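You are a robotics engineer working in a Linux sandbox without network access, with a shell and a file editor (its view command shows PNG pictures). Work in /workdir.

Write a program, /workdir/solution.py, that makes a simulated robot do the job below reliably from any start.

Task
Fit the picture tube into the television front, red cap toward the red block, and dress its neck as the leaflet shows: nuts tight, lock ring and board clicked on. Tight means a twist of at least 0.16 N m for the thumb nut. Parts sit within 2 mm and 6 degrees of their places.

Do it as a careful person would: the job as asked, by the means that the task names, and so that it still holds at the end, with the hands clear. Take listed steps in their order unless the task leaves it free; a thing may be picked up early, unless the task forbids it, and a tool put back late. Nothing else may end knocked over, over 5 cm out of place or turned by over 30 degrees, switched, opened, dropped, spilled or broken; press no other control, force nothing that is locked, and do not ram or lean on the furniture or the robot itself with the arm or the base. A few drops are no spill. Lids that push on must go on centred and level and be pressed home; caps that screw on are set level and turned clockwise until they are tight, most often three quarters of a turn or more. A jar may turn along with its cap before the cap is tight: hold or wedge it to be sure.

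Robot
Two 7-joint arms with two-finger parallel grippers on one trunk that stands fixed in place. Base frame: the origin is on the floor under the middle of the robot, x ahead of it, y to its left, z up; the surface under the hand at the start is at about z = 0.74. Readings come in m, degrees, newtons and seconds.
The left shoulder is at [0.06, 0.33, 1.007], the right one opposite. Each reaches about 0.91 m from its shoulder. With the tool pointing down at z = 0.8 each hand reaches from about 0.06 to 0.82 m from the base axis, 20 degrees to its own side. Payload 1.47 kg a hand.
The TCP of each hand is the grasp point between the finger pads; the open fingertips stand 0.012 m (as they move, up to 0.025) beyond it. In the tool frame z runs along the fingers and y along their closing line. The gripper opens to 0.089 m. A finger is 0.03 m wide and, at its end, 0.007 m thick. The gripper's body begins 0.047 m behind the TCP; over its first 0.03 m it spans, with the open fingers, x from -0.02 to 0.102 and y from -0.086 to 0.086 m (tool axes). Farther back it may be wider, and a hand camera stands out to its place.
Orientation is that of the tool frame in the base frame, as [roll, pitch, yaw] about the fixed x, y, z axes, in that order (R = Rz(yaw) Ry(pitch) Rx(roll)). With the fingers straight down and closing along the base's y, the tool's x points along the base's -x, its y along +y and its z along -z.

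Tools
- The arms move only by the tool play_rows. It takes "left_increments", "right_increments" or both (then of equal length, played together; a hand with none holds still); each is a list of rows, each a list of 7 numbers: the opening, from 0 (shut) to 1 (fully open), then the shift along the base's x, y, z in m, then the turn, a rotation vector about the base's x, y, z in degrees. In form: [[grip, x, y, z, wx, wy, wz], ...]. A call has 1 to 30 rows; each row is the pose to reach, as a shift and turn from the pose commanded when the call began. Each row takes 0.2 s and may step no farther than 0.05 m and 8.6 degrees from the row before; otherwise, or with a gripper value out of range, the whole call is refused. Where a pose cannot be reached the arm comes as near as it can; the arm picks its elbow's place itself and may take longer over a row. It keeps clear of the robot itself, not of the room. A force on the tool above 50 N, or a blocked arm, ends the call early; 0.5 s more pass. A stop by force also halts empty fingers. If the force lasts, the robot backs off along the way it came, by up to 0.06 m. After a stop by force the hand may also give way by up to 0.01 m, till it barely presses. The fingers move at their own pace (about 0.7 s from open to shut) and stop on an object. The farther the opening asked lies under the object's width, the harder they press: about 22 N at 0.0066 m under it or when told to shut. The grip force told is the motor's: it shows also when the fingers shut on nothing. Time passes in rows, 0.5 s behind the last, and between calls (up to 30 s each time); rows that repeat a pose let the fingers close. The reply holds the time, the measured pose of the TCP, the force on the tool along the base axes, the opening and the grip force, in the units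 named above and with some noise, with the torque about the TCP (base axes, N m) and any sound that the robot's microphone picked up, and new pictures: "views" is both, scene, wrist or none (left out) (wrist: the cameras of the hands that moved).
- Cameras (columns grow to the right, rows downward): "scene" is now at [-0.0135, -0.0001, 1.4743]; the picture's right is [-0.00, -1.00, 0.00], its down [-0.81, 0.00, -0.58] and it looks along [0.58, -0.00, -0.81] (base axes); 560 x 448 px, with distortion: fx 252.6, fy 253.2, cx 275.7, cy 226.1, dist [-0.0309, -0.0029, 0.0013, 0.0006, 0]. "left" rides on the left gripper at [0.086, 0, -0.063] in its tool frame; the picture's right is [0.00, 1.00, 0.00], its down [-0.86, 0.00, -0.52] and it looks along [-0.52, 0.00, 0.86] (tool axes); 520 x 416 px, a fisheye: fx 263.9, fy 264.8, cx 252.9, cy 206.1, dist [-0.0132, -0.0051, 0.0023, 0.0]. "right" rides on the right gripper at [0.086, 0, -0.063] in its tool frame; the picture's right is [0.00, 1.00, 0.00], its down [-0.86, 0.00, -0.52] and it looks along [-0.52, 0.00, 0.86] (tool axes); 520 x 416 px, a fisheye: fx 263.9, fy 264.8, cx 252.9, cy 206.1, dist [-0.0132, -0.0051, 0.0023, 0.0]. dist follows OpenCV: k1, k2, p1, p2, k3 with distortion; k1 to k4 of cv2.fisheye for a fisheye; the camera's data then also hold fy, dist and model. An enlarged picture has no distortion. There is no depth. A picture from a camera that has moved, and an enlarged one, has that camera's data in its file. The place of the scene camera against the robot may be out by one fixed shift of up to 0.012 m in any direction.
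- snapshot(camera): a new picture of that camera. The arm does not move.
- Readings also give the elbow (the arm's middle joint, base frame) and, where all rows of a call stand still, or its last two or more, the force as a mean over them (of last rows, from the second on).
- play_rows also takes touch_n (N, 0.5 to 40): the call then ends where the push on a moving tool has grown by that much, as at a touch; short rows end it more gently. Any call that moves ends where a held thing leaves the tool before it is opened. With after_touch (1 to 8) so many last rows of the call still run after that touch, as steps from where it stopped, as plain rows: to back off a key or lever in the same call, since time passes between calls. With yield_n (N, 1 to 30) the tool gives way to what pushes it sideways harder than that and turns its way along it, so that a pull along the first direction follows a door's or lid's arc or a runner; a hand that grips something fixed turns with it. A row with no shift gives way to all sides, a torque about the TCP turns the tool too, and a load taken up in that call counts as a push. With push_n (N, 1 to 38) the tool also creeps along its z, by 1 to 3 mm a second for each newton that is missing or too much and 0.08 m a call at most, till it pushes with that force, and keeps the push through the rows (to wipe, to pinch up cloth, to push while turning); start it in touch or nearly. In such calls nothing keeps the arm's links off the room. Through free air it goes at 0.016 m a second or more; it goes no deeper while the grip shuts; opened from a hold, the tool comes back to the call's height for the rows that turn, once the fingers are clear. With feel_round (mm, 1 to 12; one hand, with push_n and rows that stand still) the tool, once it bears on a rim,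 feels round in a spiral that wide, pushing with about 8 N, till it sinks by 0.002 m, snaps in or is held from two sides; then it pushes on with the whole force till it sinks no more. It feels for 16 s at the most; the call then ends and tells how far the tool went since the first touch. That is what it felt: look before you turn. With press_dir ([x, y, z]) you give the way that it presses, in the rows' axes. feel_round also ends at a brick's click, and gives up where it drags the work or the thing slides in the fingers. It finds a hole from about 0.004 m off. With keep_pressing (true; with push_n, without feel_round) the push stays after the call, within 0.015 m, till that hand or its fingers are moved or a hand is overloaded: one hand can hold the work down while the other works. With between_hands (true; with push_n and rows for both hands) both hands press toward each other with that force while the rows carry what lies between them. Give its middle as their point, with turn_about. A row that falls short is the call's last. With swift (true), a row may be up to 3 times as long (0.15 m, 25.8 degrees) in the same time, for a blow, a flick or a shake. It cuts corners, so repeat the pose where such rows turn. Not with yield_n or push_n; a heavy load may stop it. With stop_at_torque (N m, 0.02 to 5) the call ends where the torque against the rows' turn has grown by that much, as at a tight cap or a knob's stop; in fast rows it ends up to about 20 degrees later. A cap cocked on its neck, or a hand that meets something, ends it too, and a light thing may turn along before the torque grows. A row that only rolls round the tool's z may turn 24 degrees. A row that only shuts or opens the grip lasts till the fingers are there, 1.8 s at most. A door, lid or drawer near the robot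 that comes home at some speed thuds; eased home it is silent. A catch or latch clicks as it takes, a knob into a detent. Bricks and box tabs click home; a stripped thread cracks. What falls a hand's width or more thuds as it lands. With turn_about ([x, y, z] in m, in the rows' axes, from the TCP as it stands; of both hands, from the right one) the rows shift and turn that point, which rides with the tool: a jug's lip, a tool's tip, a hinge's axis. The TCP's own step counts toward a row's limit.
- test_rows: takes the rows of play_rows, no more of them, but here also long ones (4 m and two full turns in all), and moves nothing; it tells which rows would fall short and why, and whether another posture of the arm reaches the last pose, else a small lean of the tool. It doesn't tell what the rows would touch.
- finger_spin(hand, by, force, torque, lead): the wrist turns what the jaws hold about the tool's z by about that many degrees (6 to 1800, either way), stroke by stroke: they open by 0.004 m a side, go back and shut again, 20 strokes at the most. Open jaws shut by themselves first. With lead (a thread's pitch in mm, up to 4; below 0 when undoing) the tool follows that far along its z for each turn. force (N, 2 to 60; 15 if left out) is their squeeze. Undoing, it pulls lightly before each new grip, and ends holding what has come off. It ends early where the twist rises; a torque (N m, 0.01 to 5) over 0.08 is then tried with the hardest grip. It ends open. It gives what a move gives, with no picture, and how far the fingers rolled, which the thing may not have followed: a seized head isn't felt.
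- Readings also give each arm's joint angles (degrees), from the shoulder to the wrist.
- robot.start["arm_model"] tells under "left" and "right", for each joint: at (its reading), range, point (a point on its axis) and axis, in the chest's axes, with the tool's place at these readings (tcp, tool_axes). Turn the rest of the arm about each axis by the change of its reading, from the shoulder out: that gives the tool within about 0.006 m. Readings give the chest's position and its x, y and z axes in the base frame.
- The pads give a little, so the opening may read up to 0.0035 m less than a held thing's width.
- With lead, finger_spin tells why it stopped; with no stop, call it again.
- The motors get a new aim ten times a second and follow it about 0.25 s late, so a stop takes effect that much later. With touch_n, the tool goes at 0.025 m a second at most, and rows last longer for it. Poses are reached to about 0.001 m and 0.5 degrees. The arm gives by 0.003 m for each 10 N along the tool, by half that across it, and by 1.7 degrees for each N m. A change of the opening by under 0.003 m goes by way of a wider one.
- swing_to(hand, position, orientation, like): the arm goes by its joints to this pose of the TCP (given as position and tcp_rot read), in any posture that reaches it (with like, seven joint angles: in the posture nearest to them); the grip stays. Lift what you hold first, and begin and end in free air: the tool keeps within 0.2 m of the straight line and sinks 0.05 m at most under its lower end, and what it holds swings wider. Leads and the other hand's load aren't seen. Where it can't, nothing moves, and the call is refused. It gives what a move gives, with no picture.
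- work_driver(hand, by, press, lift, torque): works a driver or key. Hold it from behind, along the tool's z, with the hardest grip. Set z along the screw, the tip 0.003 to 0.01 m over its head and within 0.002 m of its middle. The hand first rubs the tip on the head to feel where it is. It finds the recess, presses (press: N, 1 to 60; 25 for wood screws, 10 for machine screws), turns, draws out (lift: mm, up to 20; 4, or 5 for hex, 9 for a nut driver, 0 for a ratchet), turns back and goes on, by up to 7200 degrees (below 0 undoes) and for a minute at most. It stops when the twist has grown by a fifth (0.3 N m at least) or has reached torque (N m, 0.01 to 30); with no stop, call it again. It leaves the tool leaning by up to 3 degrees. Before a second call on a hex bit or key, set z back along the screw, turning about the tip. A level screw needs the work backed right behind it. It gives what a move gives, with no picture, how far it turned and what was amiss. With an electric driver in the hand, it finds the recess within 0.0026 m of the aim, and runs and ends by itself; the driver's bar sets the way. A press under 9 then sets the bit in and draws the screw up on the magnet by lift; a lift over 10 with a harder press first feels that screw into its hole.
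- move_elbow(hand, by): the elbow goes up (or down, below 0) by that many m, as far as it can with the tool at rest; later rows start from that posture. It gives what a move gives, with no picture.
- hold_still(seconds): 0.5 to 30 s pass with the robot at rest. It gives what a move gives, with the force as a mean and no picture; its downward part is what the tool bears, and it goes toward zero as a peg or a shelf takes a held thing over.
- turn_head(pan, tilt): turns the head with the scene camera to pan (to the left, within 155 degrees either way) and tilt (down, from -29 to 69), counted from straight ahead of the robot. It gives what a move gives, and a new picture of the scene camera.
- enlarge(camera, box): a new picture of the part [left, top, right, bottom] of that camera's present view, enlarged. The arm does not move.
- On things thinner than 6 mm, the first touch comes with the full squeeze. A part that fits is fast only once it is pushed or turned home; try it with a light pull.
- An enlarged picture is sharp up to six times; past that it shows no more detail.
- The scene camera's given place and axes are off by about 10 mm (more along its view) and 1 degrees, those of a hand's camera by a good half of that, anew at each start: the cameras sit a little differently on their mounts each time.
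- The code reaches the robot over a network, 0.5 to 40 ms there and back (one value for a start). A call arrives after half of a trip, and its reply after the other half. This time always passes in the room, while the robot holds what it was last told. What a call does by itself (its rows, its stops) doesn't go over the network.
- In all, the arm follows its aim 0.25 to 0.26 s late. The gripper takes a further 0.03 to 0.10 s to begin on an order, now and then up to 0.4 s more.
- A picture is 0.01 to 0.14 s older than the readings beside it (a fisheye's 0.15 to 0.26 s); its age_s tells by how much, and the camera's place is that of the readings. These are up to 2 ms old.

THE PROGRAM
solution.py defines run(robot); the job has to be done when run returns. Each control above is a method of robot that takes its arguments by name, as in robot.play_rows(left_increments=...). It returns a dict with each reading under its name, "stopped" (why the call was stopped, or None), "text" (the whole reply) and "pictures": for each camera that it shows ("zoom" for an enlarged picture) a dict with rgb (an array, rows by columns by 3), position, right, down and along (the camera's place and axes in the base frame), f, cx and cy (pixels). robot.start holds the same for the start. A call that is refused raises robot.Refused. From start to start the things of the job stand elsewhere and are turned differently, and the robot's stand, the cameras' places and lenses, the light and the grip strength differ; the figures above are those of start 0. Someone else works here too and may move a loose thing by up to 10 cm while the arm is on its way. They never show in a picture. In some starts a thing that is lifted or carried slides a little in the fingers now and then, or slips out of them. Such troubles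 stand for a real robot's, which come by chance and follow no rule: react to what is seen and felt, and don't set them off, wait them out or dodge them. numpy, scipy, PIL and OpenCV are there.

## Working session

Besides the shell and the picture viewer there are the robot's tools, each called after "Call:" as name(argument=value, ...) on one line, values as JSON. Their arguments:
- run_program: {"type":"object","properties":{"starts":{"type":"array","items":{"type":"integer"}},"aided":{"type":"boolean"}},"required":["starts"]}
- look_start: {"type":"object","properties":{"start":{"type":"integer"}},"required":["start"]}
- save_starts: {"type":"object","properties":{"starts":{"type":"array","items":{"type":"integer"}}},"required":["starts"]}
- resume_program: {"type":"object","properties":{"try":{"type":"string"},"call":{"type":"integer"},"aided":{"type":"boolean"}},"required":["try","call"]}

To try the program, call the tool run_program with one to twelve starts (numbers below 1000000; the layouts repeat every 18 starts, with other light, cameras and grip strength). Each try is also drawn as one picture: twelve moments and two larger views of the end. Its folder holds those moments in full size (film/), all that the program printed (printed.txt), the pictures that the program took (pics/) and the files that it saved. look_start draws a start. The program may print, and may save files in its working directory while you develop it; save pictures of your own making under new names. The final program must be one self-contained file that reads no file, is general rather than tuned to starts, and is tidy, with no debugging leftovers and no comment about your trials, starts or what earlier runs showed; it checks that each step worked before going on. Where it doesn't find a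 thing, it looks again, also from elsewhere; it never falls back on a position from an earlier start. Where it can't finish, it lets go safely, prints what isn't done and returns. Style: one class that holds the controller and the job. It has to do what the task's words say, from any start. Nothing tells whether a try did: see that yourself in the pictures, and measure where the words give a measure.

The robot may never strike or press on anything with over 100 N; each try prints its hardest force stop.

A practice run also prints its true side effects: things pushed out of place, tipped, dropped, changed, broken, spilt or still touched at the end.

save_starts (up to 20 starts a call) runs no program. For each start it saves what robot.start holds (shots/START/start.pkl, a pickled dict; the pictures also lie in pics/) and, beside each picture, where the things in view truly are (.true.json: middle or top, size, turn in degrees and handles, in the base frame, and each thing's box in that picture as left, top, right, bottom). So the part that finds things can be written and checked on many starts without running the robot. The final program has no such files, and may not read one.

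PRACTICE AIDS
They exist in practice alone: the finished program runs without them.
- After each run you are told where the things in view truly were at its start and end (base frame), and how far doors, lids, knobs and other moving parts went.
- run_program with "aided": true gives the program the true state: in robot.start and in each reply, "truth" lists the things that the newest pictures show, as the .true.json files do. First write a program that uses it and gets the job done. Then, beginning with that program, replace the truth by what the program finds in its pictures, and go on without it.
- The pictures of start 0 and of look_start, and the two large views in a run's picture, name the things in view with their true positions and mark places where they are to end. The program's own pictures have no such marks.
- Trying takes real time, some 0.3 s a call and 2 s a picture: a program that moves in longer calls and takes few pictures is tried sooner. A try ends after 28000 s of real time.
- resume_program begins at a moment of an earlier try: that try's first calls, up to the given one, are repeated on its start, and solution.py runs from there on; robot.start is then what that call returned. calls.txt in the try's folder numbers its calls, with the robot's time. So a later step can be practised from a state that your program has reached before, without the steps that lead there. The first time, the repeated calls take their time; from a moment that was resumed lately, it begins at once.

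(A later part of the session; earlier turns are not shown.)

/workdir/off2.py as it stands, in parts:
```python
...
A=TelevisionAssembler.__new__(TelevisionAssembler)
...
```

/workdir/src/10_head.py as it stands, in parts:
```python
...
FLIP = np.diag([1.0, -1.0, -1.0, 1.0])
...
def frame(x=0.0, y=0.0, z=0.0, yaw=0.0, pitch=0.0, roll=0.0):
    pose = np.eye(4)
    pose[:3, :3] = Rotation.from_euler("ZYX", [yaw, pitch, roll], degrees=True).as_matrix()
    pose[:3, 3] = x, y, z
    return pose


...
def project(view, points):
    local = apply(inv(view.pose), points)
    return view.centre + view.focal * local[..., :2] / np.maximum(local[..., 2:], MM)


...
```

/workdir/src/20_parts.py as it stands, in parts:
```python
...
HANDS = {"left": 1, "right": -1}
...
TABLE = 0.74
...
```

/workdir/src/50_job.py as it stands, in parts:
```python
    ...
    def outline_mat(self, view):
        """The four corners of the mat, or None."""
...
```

```bash
cd /workdir; cat src/50_job.py; cat src/90_dev.py
```

```text
    # ---- Finding the things

    def set_up(self):
        """Finds the mat, the front and the loose parts, then each hand camera's true place on its mount."""
        for _ in range(4):
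            view = self.overview()
            self.mat = self.outline_mat(view)
            fronts = [] if self.mat is None else self.search([self.whole_mat(view)], FRONT, 1)
            if not fronts:
                continue
            self.front = seen = fronts[0].pose
            self.survey([self.whole_mat(view)])
            if self.calibrate("right"):
                shift = (self.front - seen)[:3, 3]
                self.scene_shift += shift
                self.mat += shift[:2]
                for thing in self.loose:
                    thing.pose = shifted(thing.pose, *shift)
                if self.calibrate("left"):
                    return
        raise RuntimeError("the cameras give no clear view of the television front on its mat")

    def outline_mat(self, view):
        """The four corners of the mat, or None."""
        mask = cv2.morphologyEx(np.uint8(self.colours(view.rgb, 1)["mat"]), cv2.MORPH_OPEN, np.ones((7, 7)))
        outlines = cv2.findContours(mask, cv2.RETR_EXTERNAL, cv2.CHAIN_APPROX_SIMPLE)[0]
        if not outlines:
            return None
        pixels = cv2.boxPoints(cv2.minAreaRect(max(outlines, key=cv2.contourArea)))
        rays = np.c_[pixels - view.centre, np.full(4, view.focal)] * (view.pose[2, 3] - TABLE) / view.focal
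        return apply(view.pose, rays)[:, :2]

    def whole_mat(self, view):
        """An area to search: a view, the middle of what it shows, and how far (mm) that extends."""
        return view, self.mat.mean(0), np.ptp(self.mat, axis=0) / 2 / MM + 120

    def sweep(self):
        """Looks over the mat and its surroundings with the hands' cameras. Returns the areas seen."""
        (near, right), (far, left) = self.mat.min(0), self.mat.max(0)
        areas = []
        for y, x in product(np.linspace(right + 0.04, left - 0.04, 5), (near + 0.06, far - 0.06)):
            hand = "left" if y > 0 else "right"
            middle = np.array([x, y, self.front[2, 3]])
            self.opening[hand] = FULL_OPENING
            self.go(hand, self.within_reach(hand, frame(*middle + 0.28 * UP, heading(middle - self.shoulder[hand])) @ FLIP))
            areas.append((self.photograph(hand, middle, 170), middle[:2], 150))
        return areas

    def search(self, areas, kind, count):
        """Up to count loose parts of a kind that the areas show."""
        hits, things = [], []
        for view, middle, reach in areas:
            level = frame(*middle, self.front[2, 3] + kind.rest * MM)
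            taken = [project(view, (self.front @ seat)[:3, 3]) for fitted, seat in self.fitted if fitted is kind]
            hits += [(pose, score) for pose, score in self.detect(view, kind, level, reach, count=count + len(taken))
                     if all(norm(project(view, pose[:3, 3]) - pixel) > 15 for pixel in taken)]
        self.note_search(view, kind, sorted(hits, key=lambda hit: -hit[1]))
        for pose, score in sorted(hits, key=lambda hit: -hit[1]):
            if score > 0.9 and all(gap(pose, thing.pose)[0] > 1.5 * kind.radius for thing in things):
                things.append(SimpleNamespace(kind=kind, pose=pose))
        return things[:count]

    def survey(self, areas):
        kinds = [kind for kind, _ in self.todo]
        self.loose = [thing for kind in {kind.name: kind for kind in kinds}.values()
                      for thing in self.search(areas, kind, sum(other is kind for other in kinds))]

    def find(self, kind):
        """A loose part of that kind. If none is known, the scene camera and the hands' cameras search by turns."""
        while not any(thing.kind is kind for thing in self.loose):
            if self.searches == 4:
                raise RuntimeError(f"the {kind.name} is not to be found")
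            self.survey(self.sweep() if self.searches % 2 else [self.whole_mat(self.overview())])
            self.searches += 1
        return next(thing for thing in self.loose if thing.kind is kind)

    def forget(self, thing):
        self.loose = [other for other in self.loose if other is not thing]

    def calibrate(self, hand):
        """Looks at the front from several sides and solves for the camera's mount and the front's pose together.

        Returns whether the views agree.
        """
        sightings, guess = [], self.front
        for twist, lean, roll, aside in CALIBRATION_VIEWS:
            stand = frame(*guess[:3, 3], heading(guess[:3, 3] - self.shoulder[hand]) + twist, lean, roll)
            self.go(hand, self.within_reach(hand, stand @ frame(0, aside * MM, 0.24) @ FLIP, 20))
            self.play(hand, [self.aim[hand]] * 2)
            reach = 15 if sightings else 45
            view = self.photograph(hand, apply(guess, FRONT.edges[:, :3] * MM), reach)
            greens = 3 * np.maximum(view.rgb[..., [1, 1, 1]] - view.rgb[..., :1], 0)
            pose = self.detect(view, FRONT, guess, reach + 15)[0][0]
            pose = self.fit(SimpleNamespace(**vars(view) | {"rgb": greens}), SILHOUETTE, pose, FREE)[0]
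            pose, share = self.fit(view, FRONT, pose, FREE)
            self.note(view, FRONT, guess, 0, pose, share, pose, share, pose)
            if share > 0.75:
                sightings.append((view, self.match(view, FRONT, pose, 2)))
                guess = frame(*pose[:3, 3], heading(pose[:, 0]))
        if len(sightings) < len(CALIBRATION_VIEWS) - 1:
            return False

        def mounted(change):
            return nudged(self.mount[hand], change[:6])

        def errors(change):
            return 3 * np.concatenate([
                self.misfit(view, view.pose @ inv(view.tool @ mounted(change)) @ nudged(guess, change[6:]), pairs)
                for view, pairs in sightings])

        change = solve(errors, np.diag([10, 10, 10, 1, 1, 1, 20, 20, 10, 0, 0, 5.0]), 15)
        self.note_calibration(hand, change, errors(change) / 3, nudged(guess, change[6:]))
        if np.mean(np.abs(errors(change)) < 3) < 0.85:
            return False
        self.mount[hand], self.front = mounted(change), nudged(guess, change[6:])
        return True

    def track_front(self, hand, near=(0, 0)):
        """Measures the front anew by the stretch of its rim near a place in it: it slides easily.

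        The rim shows several parallel edges, so the fit is begun from places an edge's width apart.
        """
        rim = RIM.edges[norm(RIM.edges[:, :2] - near, axis=1) < 135, :3]
        for reach, turn, least_share, lift in ((12, 8, 0.66, 0), (110, 45, 0.55, 0), (110, 45, 0.5, 0.07)):
            if lift:
                self.rise(hand, self.aim[hand][2, 3] + lift, 10.0)
            view = self.photograph(hand, apply(self.front, rim * MM), reach)
            starts = [self.front, self.detect(view, RIM, self.front, reach, turn, max(1.6, reach / 40))[0][0]]
            fits = [self.fit(view, RIM, start @ frame(x * MM, y * MM), LEVEL)
                    for start in starts for x, y in product((-2.5, 0, 2.5), repeat=2)]
            pose, share = max(fits, key=lambda fit: fit[1] - min(0.1, 0.02 * gap(fit[0], self.front)[0]))
            self.note(view, RIM, self.front, 0, pose, share, pose, share, pose)
            if share > least_share:
                self.front = self.fit(view, RIM, pose, LEVEL)[0]
                return view
        raise RuntimeError("the television front is not to be seen")

    def measure_neck(self, hand):
        """Finds where the tube stands in the front; its ears have some play on the studs."""
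        seat, offsets = self.fitted[0][1], []
        for twist in (-45, 45):
            yaw = heading(self.front[:3, 3] - self.shoulder[hand]) + twist
            self.go(hand, self.within_reach(hand, frame(*self.front[:3, 3] + 0.235 * UP, yaw) @ FLIP))
            view = self.track_front(hand)
            tube, share = self.fit(view, TUBE, self.front @ seat, LEVEL)
            offsets += [(inv(self.front @ seat) @ tube)[:3, 3] / MM] if share > 0.4 else []
        if not offsets:
            raise RuntimeError("the tube is not to be seen in the front")
        self.note_neck(offsets)
        self.neck = np.mean(offsets, axis=0)

    # ---- Handling a part

    def in_front(self, pose):
        return all(np.abs((inv(self.front) @ pose)[:2, 3]) < [0.105, 0.0875])

    def clear_height(self, pose):
        """How high (m) fingertips or a load must be to pass over the neck, if the pose is that of a part on it."""
        around_neck = self.fitted and norm(pose[:2, 3] - self.front[:2, 3]) < 0.05
        return self.front[2, 3] + (NECK_TOP + 12) * MM if around_neck else 0.0

    def above(self, thing, hand, grip):
        """The pose from which the hand sees a thing well, with the fingertips over it and over the neck it is on."""
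        kind = thing.kind
        top = max(thing.pose[2, 3] + (kind.height + 25) * MM, self.clear_height(thing.pose))
        return self.within_reach(hand, shifted(thing.pose @ grip, z=top - thing.pose[2, 3] - kind.hold[2] * MM))

    def approach(self, thing, seats):
        """Brings a hand over a thing and measures it there. Returns the planned move, or None if it is gone."""
        seen_by = None
        for _ in range(4):
            move = self.plan(thing, seats)
            above = self.above(thing, move.hand, move.grip)
            distance, angle = gap(self.aim[move.hand], above)
            if seen_by == move.hand and distance < 22 and angle < 25:
                return move
            self.opening[move.hand] = thing.kind.width + 16
            self.go(move.hand, above)
            pose = self.look(move.hand, thing.kind, thing.pose)
            if pose is None:
                self.forget(thing)
                return None
            thing.pose, seen_by, self.searches = pose, move.hand, 0
        return None

    def holds(self, hand, kind):
        return -4 < self.width(hand) - kind.width < 2.5

    def pick(self, thing, move):
        """Grips a thing and lifts it clear. Returns whether it is in the hand."""
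        hand, kind, foot = move.hand, thing.kind, thing.pose[2, 3]
        goal, above = thing.pose @ move.grip, self.above(thing, hand, move.grip)
        ground = foot if self.in_front(thing.pose) else min(foot, self.front[2, 3])
        goal = shifted(goal, z=max(0.0, ground + 0.6 * MM - self.fingertips(goal, kind)))
        over = shifted(goal, z=(kind.height - kind.hold[2] + 1) * MM)
        self.move(hand, above)
        if not self.move(hand, shifted(over, z=3 * MM), 5.0, rest=1, touch_n=8.0):
            self.descend(hand, [over, goal], 4.0)
        if gap(self.tool(hand), goal)[0] < 2.5:
            self.set_grip(hand, 0)
            if kind.rest:
                # The finger that touches first tips a flat ring; once it is centred, both touch together.
                self.set_grip(hand, kind.width + 5)
                self.set_grip(hand, 0)
            if self.holds(hand, kind):
                self.load = SimpleNamespace(hand=hand, thing=thing, pose=inv(move.grip))
                self.load.pose[[0, 2], 3] = (inv(self.tool(hand)) @ thing.pose)[[0, 2], 3]
                self.rise(hand, goal[2, 3] + max(0.035, self.clear_height(thing.pose) - foot), 6.0)
                if self.holds(hand, kind):
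                    return True
        self.release(hand, kind, above[2, 3])
        return False

    def release(self, hand, kind, height):
        self.load = None
        self.set_grip(hand, kind.width + 16)
        self.rise(hand, height, 12.0)

    def check_load(self):
        """Measures how the part sits in the fingers. Returns whether it is there, and not too far askew."""
        hand, kind = self.load.hand, self.load.thing.kind
        tool = self.tool(hand)
        pose = self.look(hand, kind, tool @ self.load.pose, expected=True) if self.holds(hand, kind) else None
        if pose is None:
            return False
        self.note_load(self.load.pose, inv(tool) @ pose)
        self.load.pose = inv(tool) @ pose
        return tilt(self.load.pose) < max(np.abs(kind.leans)) + 7

    def set_down(self, spot):
        """Puts the load down at the spot, or else at a free one near it."""
        hand, thing, grip = self.load.hand, self.load.thing, inv(self.load.pose)
        kind = thing.kind
        boxes, obstacles = self.hand_boxes(kind.width + 16), self.obstacles(thing)
        others = (free @ frame(yaw=yaw) for free in self.free_spots(thing, spot[:2, 3]) for yaw in range(0, 360, kind.fits))
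        spots = (each for each in chain([spot] * (not self.in_front(spot)), others)
                 if self.strain(hand, each @ grip, boxes, obstacles, 0 if each is spot else 10) < np.inf)
        for each in islice(spots, 4):
            if not self.holds(hand, kind):
                break
            if not self.travel(hand, self.within_reach(hand, shifted(each @ grip, z=0.025), 5)):
                self.descend(hand, [shifted(each @ grip, z=0.012), shifted(each @ grip, z=-0.004)], 3.0)
                if self.holds(hand, kind):
                    thing.pose = shifted(each, *(self.tool(hand) @ self.load.pose - each)[:2, 3])
                    self.release(hand, kind, self.above(thing, hand, grip)[2, 3])
                    return
        if self.holds(hand, kind):
            raise RuntimeError(f"there is no room to put the {kind.name} down")
        self.forget(thing)
        self.release(hand, kind, self.aim[hand][2, 3])

    def resists_pull(self, hand):
        """Whether the load holds fast against a light pull."""
        pressed = self.aim[hand]
        self.move(hand, shifted(pressed, z=(2.5 + 0.3 * self.state[f"{hand}_force"][2]) * MM), 1.0, rest=3)
        return self.state[f"{hand}_force"][2] < -3.5

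    def insert(self, seat):
        """Lowers the load onto its seat and presses it home. Returns whether it got there.

        A flat ring stays just high enough for the fingertips to clear the one below; it slides the rest.
        """
        hand, kind = self.load.hand, self.load.thing.kind
        height, dodge = seat[2, 3] / MM, np.zeros(2)

        def tool_at(level, aside=0.0):
            pose = self.front @ shifted(seat, 0, aside * MM, (level - height) * MM) @ inv(self.load.pose)
            return shifted(pose, *dodge * MM)

        def hover(clearance=HOVER):
            return self.within_reach(hand, tool_at(kind.entry + clearance), 5)

        for _ in range(6):
            if gap(self.aim[hand], hover())[0] > 8:
                self.travel(hand, hover())
            if not self.check_load():
                return False
            self.track_front(hand, seat[:2, 3] / MM)
            if gap(self.aim[hand], hover())[0] > 8:
                continue
            if self.move(hand, hover(), 4.0) or self.move(hand, hover(3), 2.5, rest=2):
                continue
            way = [tool_at(140, -1.5), tool_at(height + 12, -1.5)] if kind is COIL else [tool_at(kind.entry + 1.5)]
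            clear = height + 1.7 + ((self.front @ seat)[2, 3] - self.fingertips(tool_at(height), kind)) / MM
            end = np.clip(clear, height + kind.drop, SLEEVE_TOP - 2) if kind.drop else height
            self.clicked = False
            self.descend(hand, way + [tool_at(end if kind.drop else end - 2 - 0.35 * kind.press)], kind.press)
            short = (self.tool(hand)[2, 3] - tool_at(end)[2, 3]) / MM
            self.note_insert(kind, short, end - height)
            if not self.holds(hand, kind):
                return False
            if (self.clicked or short < 2 and self.resists_pull(hand)) if kind.snaps else short < 1.5:
                return True
            dodge = dodge / 2 + (2.0 if kind is COIL else 0.6) * unit(np.array(self.state[f"{hand}_force"][:2]))
            self.rise(hand, hover()[2, 3], 5.0)
        return False

    def tighten(self, hand, seat):
        """Runs a nut down its stud in long strokes, then goes on in short steps until the twist is there."""
        boxes, obstacles = self.hand_boxes(NUT.width + 10), self.obstacles()
        square = frame(*(self.front @ seat)[:3, 3], heading(self.tool(hand)[:, 0])) @ self.grip(NUT, 0, 0)

        def turned(angle, down):
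            return shifted(square @ frame(yaw=-angle), z=-down * MM)

        def last_free(way):
            angle = 0
            while (abs(self.twist(hand, square) + angle + way) < 155
                   and self.room(turned(angle + way, 5), boxes, obstacles)[0] > 5):
                angle += way
            return angle

        first, last = last_free(15), last_free(-15)
        angle, room_to_turn, total, snug, excess = 0.0, 0.0, 0.0, False, 0.0
        while excess < 0.07:
            if room_to_turn < 10:
                down = min(0.3 + total / 360, 5.3)
                self.opening[hand] = NUT.width + 10
                back = between(self.aim[hand], turned(first, down), 2.0, 22.0, first - angle)
                self.play(hand, [self.aim[hand], *back], swift=True)
                self.set_grip(hand, 0)
                angle, room_to_turn = first, first - last
            if total > FREE_RUN + 900 or room_to_turn < 10 or not self.holds(hand, NUT):
                raise RuntimeError("a thumb nut does not come tight")
            span = 9.0 if snug else min(room_to_turn, FREE_RUN - total)
            stroke = between(turned(angle, down), turned(angle - span, down), turn=9.0 if snug else 22.0, spin=-span)
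            stopped = self.play(hand, stroke, **{} if snug else {"swift": True, "stop_at_torque": 0.15})
            if stopped:
                span = span / 2 - wrap(heading(self.tool(hand)[:, 0]) - heading(turned(angle - span / 2, 0)[:, 0]))
            angle, room_to_turn, total = angle - span, 0 if stopped else room_to_turn - span, total + max(span, 1)
            twist = self.state[f"{hand}_moment"][2]
            self.note_stroke(first - last, total, stopped, twist, snug)
            snug = total > FREE_RUN - 5 or twist > 0.12
            excess += max(0.0, twist - 0.18)
        if total < FREE_RUN / 2:
            raise RuntimeError("a thumb nut binds before it is down")

    def misplaced(self, hand, kind, seat, tolerance):
        """The pose of a part that is off its seat by more than that share of what is allowed, or else None.

        What seems off is looked at again from another side.
        """
        for again in (False, True):
            if again:
                around = self.front @ frame(yaw=-np.copysign(40, self.twist(hand, self.aim[hand]))) @ inv(self.front)
                self.travel(hand, self.within_reach(hand, around @ self.aim[hand]))
                self.track_front(hand)
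            pose = self.look(hand, on_neck(kind, seat[2, 3] / MM), self.front @ seat, expected=True)
            self.note_placed(self.front @ seat, pose)
            if pose is not None and all(gap(pose, self.front @ seat) < tolerance * np.array([2.0, 6.0])):
                return None
        return pose

    def install(self, kind, place):
        """Brings one part of a kind to its place in the front and checks that it sits there. Returns the hand used."""
        seat = frame(*np.add(place, self.neck) * MM)
        seats = [seat @ frame(yaw=yaw) for yaw in range(0, 360, kind.fits)]
        tolerance = 0.75
        for _ in range(12):
            thing = self.find(kind)
            move = self.approach(thing, seats)
            if move is None or not self.pick(thing, move):
                continue
            if kind is COIL:
                self.check_load()
            if move.seat is None or not self.insert(move.seat):
                self.set_down(move.goal if move.seat is None else thing.pose)
                continue
            thing.pose = self.front @ move.seat
            height = self.above(thing, move.hand, inv(self.load.pose))[2, 3]
            self.load = None
            try:
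                if kind is NUT:
                    self.forget(thing)
                    self.tighten(move.hand, move.seat)
            finally:
                self.release(move.hand, kind, height)
            thing.pose = None if kind is NUT or kind.snaps else self.misplaced(move.hand, kind, move.seat, tolerance)
            if thing.pose is None:
                self.forget(thing)
                self.fitted.append((kind, move.seat))
                return move.hand
            tolerance = min(1.0, tolerance + 0.125)
        raise RuntimeError(f"the {kind.name} does not go into its place")

    def run(self):
        try:
            self.set_up()
            while self.todo:
                kind, place = self.todo[0]
                hand = self.install(kind, place)
                self.todo.pop(0)
                if kind is NUT and self.todo[0][0] is not NUT:
                    self.measure_neck(hand)
        except (RuntimeError, self.robot.Refused) as problem:
            print(f"Stopped: {problem}. Not done: {', '.join(kind.name for kind, _ in self.todo)}.")
            if self.load:
                with suppress(RuntimeError, self.robot.Refused):
                    self.set_down(self.load.thing.pose)
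        for hand in HANDS:
            self.park(hand)


def run(robot):
    TelevisionAssembler(robot).run()


# ======== development only ========
import pickle, time, traceback, os
def _d(p): return '%.1f %.1f %.1f y%.1f t%.1f'%(*(p[:3,3]*1000),heading(p[:,0]),tilt(p))
def _r(a,b):
    q=inv(a)@b; return '(%.2f %.2f %.2f y%.1f t%.1f)'%(*(q[:3,3]*1000),heading(q[:,0]),tilt(q))
class Dev(TelevisionAssembler):
    n=0
    def p(s,*a):
        with open('log.txt','a') as f: print('%6.1f'%s.state['t'],*a,file=f)
    def note(s,view,kind,guess,score,kept,ks,free,fs,pose):
        s.n+=1
        s.p('  see#%d'%s.n,kind.name,'sc %.2f'%score,'kept',_r(guess,kept),'%.2f'%ks,'free',_r(kept,free),'%.2f'%fs,'FREE' if pose is free else '','@',_d(pose))
        v=dict(vars(view)); v['rgb']=cv2.imencode('.jpg',np.uint8(view.rgb+.5),[cv2.IMWRITE_JPEG_QUALITY,95,cv2.IMWRITE_JPEG_SAMPLING_FACTOR,cv2.IMWRITE_JPEG_SAMPLING_FACTOR_444])[1]
        with open('views.pkl','ab') as f: pickle.dump(dict(n=s.n,view=v,kind=kind.name,rim=kind is RIM,solids=kind.solids,guess=guess,pose=pose,t=s.state['t'],held=bool(s.load)),f)
    def note_search(s,view,kind,found):
        s.p('  search',kind.name,' | '.join('%.2f %.0f %.0f'%(sc,*p[:2,3]*1000) for p,sc in found[:6]))
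        if view.tool is None and not hasattr(view,'saved'):
            view.saved=1; cv2.imwrite('top_%d.jpg'%s.state['t'],np.uint8(view.rgb[...,::-1]))
    def note_calibration(s,hand,c,e,front): s.p('calib',hand,np.round(c[:6],2),'rms %.2f in %.2f'%(np.median(abs(e))*1.48,np.mean(abs(e)<1)),_d(front))
    def note_neck(s,o): s.p('neck',np.round(o,2).tolist())
    def note_load(s,a,b): s.p('  load change',_r(a,b),'w %.1f'%s.width(s.load.hand),'F',s.state[s.load.hand+'_finger_force'])
    def note_insert(s,k,left,drop): s.p('  insert',k.name,'left %.2f'%left,'drop %.1f'%drop,'clicked',s.clicked,'F',s.state[s.load.hand+'_force'])
    def note_stroke(s,span,t,st,tq,snug):
        if st or snug or tq>0.07: s.trace.append('%.0f:%.2f%s'%(t,tq,'S' if st else ''))
        s.span=span
    def tighten(s,hand,seat):
        s.trace=[]; s.span=0
        try: super().tighten(hand,seat)
        finally: s.p('  tighten span %.0f'%s.span,' '.join(s.trace))
    def release(s,hand,kind,height):
        super().release(hand,kind,height); s.last=hand
    def note_placed(s,a,b): s.p('  PLACED',None if b is None else _r(a,b))
    def plan(s,thing,seats):
        t=time.process_time(); m=super().plan(thing,seats)
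        s.p('plan',thing.kind.name,m.hand,'cost %.2f'%m.cost,'tw %.0f>%.0f'%(s.twist(m.hand,thing.pose@m.grip),s.twist(m.hand,m.goal@m.grip)),'lean %.0f'%tilt(m.grip),'RELAY '+_d(m.goal) if m.seat is None else '','%.1fs'%(time.process_time()-t)); return m
    def play(s,hand,poses,**o):
        r=super().play(hand,poses,**o); st=s.state; e=(s.tool(hand)[:3,3]-poses[-1][:3,3])*1000
        line='%s n%d %s at %s err %s F %s M %s w %.1f J7 %.0f %s %s'%(hand,len(poses),o or '',_d(s.tool(hand)),np.round(e,1),st[hand+'_force'],st[hand+'_moment'],s.width(hand),st[hand+'_joint angles'][6],st.get('heard') or '',(r or '')[:110])
        with open('moves.txt','a') as f: f.write('%6.1f %s\n'%(st['t'],line))
        if st.get('heard') or (r and 'asked' not in r): s.p('  !!',line,r or '',[l for l in st['text'].split(chr(10)) if 'reach' in l])
        return r
    def install(s,kind,place):
        s.p('=====',kind.name,place); h=super().install(kind,place)
        if kind.snaps or kind is NUT:
            g=shifted(s.front@s.fitted[-1][1],z=-0.005*(kind is NUT)); s.note_placed(g,s.look(h,on_neck(kind,place[2]),g,True))
        return h
def run(robot):
    d=Dev(robot)
    if 'ONLY' in globals(): ONLY(d)
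    try: d.run()
    except Exception: traceback.print_exc()
    d.p('end; cpu %.0f'%time.process_time())
```

```bash
cd /workdir; cat off2.py; echo ------; cat t8.py; echo ------; cat t11.py; echo -----; cat lg.sh; cat ed.py; ls runs; nproc; free -g
```

```text
import pickle,sys,time,numpy as np,cv2
from meas import sheet
exec(''.join(open('src/'+f).read() for f in['10_head.py','20_parts.py','30_see.py','40_move.py','50_job.py']))
np.set_printoptions(precision=2,suppress=True,linewidth=200)
A=TelevisionAssembler.__new__(TelevisionAssembler)
def _d(p): return '%.1f %.1f %.1f y%.1f t%.1f'%(*(p[:3,3]*1000),heading(p[:,0]),tilt(p))
def _r(a,b):
    q=inv(a)@b; return '(%.2f %.2f %.2f y%.1f t%.1f)'%(*(q[:3,3]*1000),heading(q[:,0]),tilt(q))
def note(view,kind,guess,score,kept,ks,free,fs,pose): print('   ',kind.name,'sc %.2f'%score,'kept',_r(guess,kept),'%.2f'%ks,'free',_r(kept,free),'%.2f'%fs,'FREE' if pose is free else '','@',_d(pose))
A.note=note
KINDS={k.name:k for k in[FRONT,TUBE,NUT,COIL,YOKE,*MAGNETS,SPACER,LOCK,BOARD]}
def views(run):
    out={}
    with open(f'runs/{run}/views.pkl','rb') as f:
        while True:
            try: d=pickle.load(f)
            except EOFError: break
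            v=SimpleNamespace(**d['view']); v.rgb=np.float32(cv2.imdecode(v.rgb,1)); d['view']=v; d['kind']=RIM if d['rim'] else KINDS.get(d['kind']); d['kind']=SimpleNamespace(**vars(d['kind'])|{'solids':d['solids']}) if 'solids' in d else d['kind']; out[d['n']]=SimpleNamespace(**d)
    return out
def draw(v,kind,pose,text='',W=520):
    S=W/max(v.rgb.shape[:2])
    im=cv2.resize(np.uint8(255*(v.rgb/255)**0.7),None,fx=S,fy=S,interpolation=cv2.INTER_AREA)
    m=A.match(v,kind,pose,2.5) if pose is not None and kind is not None else None
    if m is not None:
        for q,o,w in zip(project(v,apply(pose,m.points)),m.offset,m.weight):
            q=(q+0.5)*S-0.5
            cv2.circle(im,(int(q[0]*16),int(q[1]*16)),16,(0,255,0) if abs(o)<1.2 and w>0.2 else (255,0,255),-1,cv2.LINE_AA,4)
    cv2.putText(im,text,(5,18),0,0.55,(255,255,0),2)
    return im
if __name__=='__main__':
    W=int(sys.argv[1]); ims=[]
    for a in sys.argv[2:]:
        run,idx=a.split(':'); V=views(run)
        for part_ in idx.split(','):
            lo,*hi=map(int,part_.split('-'))
            for i in range(lo,(hi or [lo])[0]+1): ims.append(draw(V[i].view,V[i].kind,V[i].pose,f'{run[4:]} {i}',W))
    sheet(ims,1560//W)
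------
from off2 import *
from off2 import _d,_r
import json,glob
A.shoulder={h:np.array([.06,.33*s,1.007]) for h,s in HANDS.items()}
NAMES={'picture tube':TUBE,'degaussing coil':COIL,'deflection yoke':YOKE,'purple magnet ring':MAGNETS[0],'red magnet ring':MAGNETS[1],'blue magnet ring':MAGNETS[2],'spacer ring':SPACER,'thumb nut':NUT,'lock ring':LOCK}
def layout(n):
    T=json.load(open(f'shots/{n}/pics/000_scene.true.json'))['things']
    A.loose=[];A.fitted=[];A.load=None
    for t in T:
        x,y,_=t['centre']
        if t['name']=='television front': A.front=frame(x,y,.747,t['yaw'])
        elif t['name'] in NAMES:
            k=NAMES[t['name']]; p=frame(x,y,.747+k.rest*MM,t['yaw'])
            if k is COIL: p=p@frame(0,-.002)
            A.loose.append(SimpleNamespace(kind=k,pose=p))
    tube=[t for t in A.loose if t.kind is TUBE][0].pose[:2,3]
    rings=np.array([t.pose[:2,3] for t in A.loose if t.kind.rest])
    x0,y0=rings[:,0].min()-0.075,rings[:,1].min()-0.04
    A.mat=np.array([[x0,y0],[x0+.36,y0],[x0+.36,y0+.92],[x0,y0+.92]])
    A.loose.append(SimpleNamespace(kind=BOARD,pose=frame(tube[0]-.04,tube[1]+.14,.747)))
    A.aim={h:frame(0.3, 0.47 * s, TABLE + 0.33) @ FLIP for h,s in HANDS.items()}
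if __name__=='__main__':
  for n in range(18):
    layout(n); out=[]
    for kind,place in STEPS:
        th=[t for t in A.loose if t.kind is kind]
        if not th: out.append('?'+kind.name[:4]); continue
        th=th[0]; seat=frame(*np.array(place)*MM); seats=[seat@frame(yaw=y) for y in range(0,360,kind.fits)]
        try:
            s=kind.name[:4]
            for _ in range(3):
                m=A.plan(th,seats); A.aim[m.hand]=m.goal@m.grip
                s+=' %s%.1f'%(m.hand[0],m.cost)+('/%d'%round(tilt(m.grip)) if tilt(m.grip)>1 else '')
                if m.seat is not None: break
                th.pose=m.goal; s+='>'
            if m.cost>3 or '>' in s: out.append(s)
            A.fitted.append((kind,m.seat))
        except RuntimeError as e: out.append('FAIL '+s)
        A.forget(th)
    print(n,_d(A.front),' | '.join(out))
------
from off2 import *
from off2 import _d,_r
S=[('020_start43',(35,36,37,48)),('018_start31',(39,)),('018_start21',(33,34,36)),('018_start22',(35,36,38)),('017_start3',(43,44))]
for run,ids in S:
  V=views(run)
  for i in ids:
    d=V[i]; pose,sc=A.detect(d.view,COIL,shifted(frame(*d.guess[:2,3],0.7468 if i!=48 else 0.781,heading(d.guess[:,0]))),28,180)[0]
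    print(run[4:],i,_d(pose))
    for b in (False,True):
      COIL.bright=b
      for reaches in ((1.85,1.5,1.0,0.6,0.4),(4,3,2,1.0,0.5)):
        COIL.reaches=reaches; t=time.time()
        k,ks=A.refine(d.view,COIL,pose,LEVEL,12); f,fs=A.refine(d.view,COIL,k,FREE,40)
        print('    pol',int(b),'r',reaches[0],'%.2f %.2f'%(ks,fs),_d(f),'%.1fs'%(time.time()-t))
-----
#!/bin/sh
# short log: lg.sh run
grep -v "search\|television front sc" runs/$1/log.txt | sed -e 's/ kept / k/; s/ free / f/; s/ @ .*//' | cut -c1-${2:-170}
def sub(f,a,b):
    f='/workdir/src/'+{'H':'10_head.py','P':'20_parts.py','S':'30_see.py','M':'40_move.py','J':'50_job.py','D':'90_dev.py'}[f]
    s=open(f).read(); assert s.count(a)==1,(f,a,s.count(a)); open(f,'w').write(s.replace(a,b,1))
003_start5
004_start5
005_start5
006_start3
007_start3
008_start3
009_start3
010_start3
011_start3
012_start3
013_start3
014_start3
015_start0
015_start1
015_start10
015_start12
015_start13
015_start15
015_start16
015_start2
015_start4
015_start6
015_start7
015_start8
016_start3
017_start3
018_start18
018_start21
018_start22
018_start26
018_start28
018_start31
019_start4
020_start43
020_start46
2
               total        used        free      shared  buff/cache   available
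Mem:               3           0           3           0           0           3
Swap:              0           0           0
```

```bash
cd /workdir; grep -v "see#" runs/020_start46/log.txt | cut -c1-220 | tail -40; grep -n "coil" runs/020_start43/log.txt | cut -c1-220
```

```text
 104.9 plan picture tube left cost 0.08 tw 0>26 lean 0  0.0s
 108.7 plan picture tube left cost 0.76 tw 61>-94 lean 0  0.0s
 112.7 plan picture tube left cost 0.15 tw 31>56 lean 0  0.0s
 115.9 plan picture tube left cost 0.09 tw 31>56 lean 0  0.0s
 135.4   load change (-0.84 0.94 -0.00 y0.2 t0.0) w 22.5 F 28.0
 146.6   insert picture tube left -0.40 drop 0.0 clicked False F [-1.2, 0.6, -2.4]
 150.2   PLACED (1.39 -0.68 0.00 y-0.1 t0.0)
 153.6   PLACED (0.99 -0.27 0.00 y-0.1 t0.0)
 153.6 ===== thumb nut (82.0, 66.0, 32)
 153.6 plan thumb nut left cost 2.76 tw 19>-1 lean 0  0.2s
 161.2 plan thumb nut left cost 2.76 tw 19>-1 lean 0  0.1s
 178.7   load change (0.23 -0.08 0.00 y-0.4 t0.0) w 22.6 F 27.8
 184.5   insert thumb nut left -0.59 drop 0.0 clicked False F [0.7, 0.2, -2.5]
 269.1   tighten span 285 2099:0.00 2108:-0.07 2117:-0.02 2126:0.02 2135:0.00 2144:0.01 2153:0.07 2162:0.03 2171:-0.02 2180:-0.01 2189:0.00 2198:0.09 2207:0.07 2216:0.21 2225:0.31
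 272.1   PLACED (0.48 -0.01 0.00 y6.2 t0.0)
 272.1 ===== thumb nut (-82.0, -66.0, 32)
 272.1 plan thumb nut left cost 0.41 tw -49>21 lean 0  0.1s
 280.0 plan thumb nut left cost 0.29 tw 12>21 lean 0  0.1s
 283.3 plan thumb nut left cost 0.17 tw 12>21 lean 0  0.0s
 297.2   load change (-0.88 -0.18 -0.80 y-8.2 t0.7) w 21.1 F 27.9
 303.6   insert thumb nut left 0.09 drop 0.0 clicked False F [0.0, -0.6, 0.6]
 416.3   tighten span 150 2099:0.02 2108:0.05 2117:-0.05 2126:0.04 2135:-0.01 2144:0.02 2153:-0.06 2162:0.02 2171:0.03 2180:-0.01 2189:0.00 2198:0.02 2207:0.06 2216:0.12 2225:0.07 2234:0.22 2243:0.30
 420.1   PLACED (2.09 0.11 0.00 y10.1 t0.0)
 420.1 ===== thumb nut (-82.0, 66.0, 32)
 420.1 plan thumb nut left cost 0.10 tw 33>47 lean 0  0.1s
 424.1 plan thumb nut left cost 0.05 tw 34>47 lean 0  0.1s
 438.6   load change (0.09 -0.12 -0.00 y0.3 t0.0) w 22.8 F 27.5
 445.0   insert thumb nut left -0.69 drop 0.0 clicked False F [-1.3, 0.1, -0.2]
 541.3   tighten span 240 2099:0.02 2108:-0.06 2117:-0.02 2126:0.04 2135:0.00 2144:0.05 2153:0.00 2162:0.03 2171:0.04 2180:0.03 2189:0.02 2198:-0.03 2207:0.01 2216:0.04 2225:-0.01 2234:0.02 2243:0.06 2252:0.15 2261:0.26
 544.3   PLACED (0.06 0.38 0.00 y5.7 t0.0)
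 544.3 ===== thumb nut (82.0, -66.0, 32)
 544.3 plan thumb nut left cost 0.24 tw 27>36 lean 0  0.1s
 549.7 plan thumb nut left cost 0.21 tw 28>36 lean 0  0.1s
 565.9   load change (0.25 -0.05 -0.00 y-7.7 t0.0) w 21.7 F 28.4
 572.6   insert thumb nut left -0.49 drop 0.0 clicked False F [-1.0, -0.5, -1.4]
 668.2   tighten span 210 2099:0.07 2108:0.06 2117:-0.04 2126:0.02 2135:0.00 2144:0.02 2153:-0.01 2162:-0.01 2171:-0.02 2180:0.07 2189:0.17 2198:0.15 2207:0.01 2216:-0.07 2225:0.19 2234:0.32
 672.5   PLACED (-0.00 -0.66 0.00 y3.9 t0.0)
 683.6 neck [[1.1, -0.59, 0.0], [1.07, -0.49, 0.0]]
 683.6 ===== coil (0, 0, 34)
 693.5 end; cpu 64
4:  14.3   search coil 1.73 620 -304
73: 552.6   search coil 1.73 599 -319
94: 699.5 ===== coil (0, 0, 34)
95: 699.5 plan coil right cost 11.70 tw 5>-37 lean 7  0.0s
96: 711.8   see#35 coil sc 1.15 kept (-7.25 -5.64 0.00 y-1.2 t0.0) 0.65 free (-0.09 0.74 -0.19 y-0.2 t1.2) 0.72 FREE @ 593.5 -312.6 746.6 y-84.1 t1.2
97: 711.8 plan coil right cost 11.10 tw 4>-37 lean 7  0.0s
98: 730.8 plan coil right cost 11.10 tw 4>-37 lean 7  0.0s
99: 736.0   see#36 coil sc 1.17 kept (0.21 13.44 -0.05 y-1.2 t0.1) 0.45 free (2.08 -10.52 -7.66 y4.7 t6.4) 0.62 FREE @ 596.7 -314.3 739.0 y-80.6 t5.3
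100: 736.0 plan coil right cost 12.19 tw 6>-37 lean 7  0.0s
101: 751.1 plan coil right cost 12.19 tw 6>-37 lean 7  0.0s
102: 756.7   see#37 coil sc 1.07 kept (1.24 -1.63 -0.31 y0.6 t0.1) 0.63 free (-0.32 0.22 1.96 y-1.1 t2.3) 0.72 FREE @ 595.6 -315.3 740.8 y-81.2 t6.6
103: 756.7 plan coil right cost 12.33 tw 6>-37 lean 7  0.0s
104: 772.8   see#38 coil sc 0.65 kept (-0.06 -2.02 -0.22 y0.2 t0.0) 0.34 free (-2.02 6.26 8.46 y-2.3 t4.0) 0.71 FREE @ 600.2 -312.5 780.9 y-83.6 t9.8
106: 784.7   see#39 coil sc 0.70 kept (0.50 0.68 0.01 y0.5 t0.0) 0.71 free (0.53 -0.43 -1.74 y0.2 t1.5) 0.87 FREE @ 465.8 13.6 944.4 y-89.8 t1.2
109: 806.8   insert coil left 34.78 drop 0.0 clicked False F [0.5, 0.5, -0.3]
110: 813.3   see#41 coil sc 0.66 kept (0.09 0.94 0.00 y0.3 t0.0) 0.52 free (0.53 -0.05 -3.47 y0.6 t3.9) 0.83 FREE @ 464.7 14.4 943.5 y-89.8 t3.6
113: 839.1   insert coil left 2.16 drop 0.0 clicked False F [1.3, -0.7, -1.8]
114: 847.6   see#43 coil sc 0.77 kept (0.20 -0.01 -0.00 y-0.0 t0.0) 0.73 free (0.01 0.02 -0.06 y0.6 t0.3) 0.74  @ 467.5 15.4 947.6 y-90.7 t0.2
117: 873.6   insert coil left 0.26 drop 0.0 clicked False F [0.7, -0.3, -0.3]
118: 878.4   see#45 coil sc 1.58 kept (-0.22 2.81 0.00 y0.8 t0.0) 0.70 free (-0.00 0.06 0.41 y-0.0 t0.4) 0.81  @ 467.9 14.5 780.8 y-89.7 t0.0
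121: 882.9   see#47 coil sc 1.63 kept (0.27 2.62 0.00 y0.8 t0.0) 0.86 free (-0.20 0.12 0.55 y-0.1 t0.2) 0.88  @ 467.8 13.8 780.8 y-89.7 t0.0
123: 882.9 plan coil right cost 4.10 tw -36>-37 lean 9  0.0s
124: 889.2   see#48 coil sc 1.59 kept (-0.55 -0.02 0.00 y0.0 t0.0) 0.83 free (-0.01 -0.00 0.20 y-0.0 t0.3) 0.83  @ 467.8 14.3 780.8 y-89.7 t0.0
125: 889.2 plan coil right cost 4.03 tw -36>-37 lean 9  0.0s
126: 916.3   see#49 coil sc 0.76 kept (0.13 0.12 -0.02 y0.1 t0.0) 0.63 free (-0.06 0.58 -0.40 y-0.2 t1.0) 0.77 FREE @ 469.1 12.9 947.6 y-90.1 t0.9
128: 916.3   see#50 coil sc 0.78 kept (-0.03 0.03 -0.00 y0.0 t0.0) 0.76 free (0.05 -0.16 0.32 y0.1 t0.5) 0.65  @ 469.1 12.9 947.6 y-90.1 t0.9
131: 947.3   insert coil left 0.34 drop 0.0 clicked False F [0.2, -0.7, 0.6]
132: 952.1   see#52 coil sc 1.56 kept (-0.08 -1.53 0.00 y0.3 t0.0) 0.83 free (-0.00 0.07 0.19 y-0.0 t0.2) 0.78  @ 463.8 14.5 780.8 y-90.3 t0.0
```

```bash
cd /workdir; head -20 runs/020_start46/log.txt | cut -c1-200; ls runs/020_start46; cat > t12.py <<'E'
from off2 import *
from off2 import _d,_r
import re
A.shoulder={h:np.array([.06,.33*s,1.007]) for h,s in HANDS.items()}
im=np.float32(cv2.imread('runs/020_start46/top_15.jpg')[...,::-1]); print(im.shape)
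h=0.72*760/im.shape[0]
view=SimpleNamespace(pose=frame(-0.0135,0,TABLE+h,-90)@FLIP,focal=760.,centre=np.zeros(2),tool=None,rgb=im)
view.centre=-project(view,[.9,.72,TABLE])
A.mat=A.outline_mat(view); print(A.mat,h)
E
python t12.py
```

```text
  15.0   search television front 1.55 607 58
  15.0   search picture tube 1.45 622 321
  15.0   search thumb nut 1.74 465 297 | 1.74 479 353 | 1.73 479 412 | 1.72 481 231
  15.0   search coil 1.64 755 -295
  15.0   search yoke 1.30 677 -106
  15.0   search purple ring 1.79 483 -199 | 1.77 558 -269
  15.0   search red ring 1.79 557 -128 | 1.79 483 -269
  15.0   search blue ring 1.77 483 -128 | 1.72 560 -342
  15.0   search spacer 1.87 558 -199
  15.0   search lock ring 1.28 484 -342
  15.0   search board 1.54 583 461
  42.2   see#1 television front sc 0.00 kept (-14.30 5.06 5.53 y-0.2 t0.8) 0.99 free (0.00 -0.00 0.00 y0.0 t0.0) 0.99 FREE @ 611.9 72.4 745.5 y-90.2 t0.8
  48.8   see#2 television front sc 0.00 kept (4.86 10.22 -1.08 y0.2 t0.5) 0.99 free (0.00 0.00 0.00 y0.0 t0.0) 0.99 FREE @ 622.1 67.5 744.5 y-90.0 t0.5
  55.1   see#3 television front sc 0.00 kept (-4.43 -10.81 3.10 y-0.0 t0.6) 0.94 free (0.00 -0.00 0.00 y-0.0 t0.0) 0.94 FREE @ 611.3 71.9 747.6 y-90.0 t0.6
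  61.5   see#4 television front sc 0.00 kept (11.29 -2.33 -2.84 y0.1 t0.6) 0.99 free (0.00 -0.00 0.00 y-0.0 t0.0) 0.99 FREE @ 609.0 60.6 744.7 y-90.0 t0.6
  67.4   see#5 television front sc 0.00 kept (-8.86 1.36 -2.41 y0.0 t0.4) 0.98 free (0.00 0.00 0.00 y-0.0 t0.0) 0.98 FREE @ 610.4 69.5 742.3 y-90.0 t0.4
  67.4 calib right [-0.02  9.92 -1.8   0.52 -0.19 -0.18] rms 0.41 in 0.99 614.9 65.2 746.8 y-89.8 t0.0
  79.6   see#6 television front sc 0.00 kept (4.75 1.67 -4.65 y0.0 t0.2) 1.00 free (0.00 0.00 0.00 y0.0 t0.0) 1.00 FREE @ 616.6 60.4 742.2 y-89.8 t0.2
  86.2   see#7 television front sc 0.00 kept (-5.57 -5.61 -1.72 y0.0 t0.1) 0.98 free (0.00 -0.00 0.00 y0.0 t0.0) 0.98 FREE @ 610.9 66.0 740.5 y-89.8 t0.1
  92.7   see#8 television front sc 0.00 kept (2.52 4.76 -0.69 y0.0 t0.1) 0.94 free (0.00 0.00 0.00 y0.0 t0.0) 0.94 FREE @ 615.7 63.5 739.8 y-89.7 t0.1
calls.txt
film
film.png
log.txt
moves.txt
pics
printed.txt
solution.py
top_15.jpg
views.pkl
(746, 1430, 3)
[[ 0.74  0.51]
 [ 0.75 -0.4 ]
 [ 0.39 -0.4 ]
 [ 0.38  0.51]] 0.7335120643431634
```

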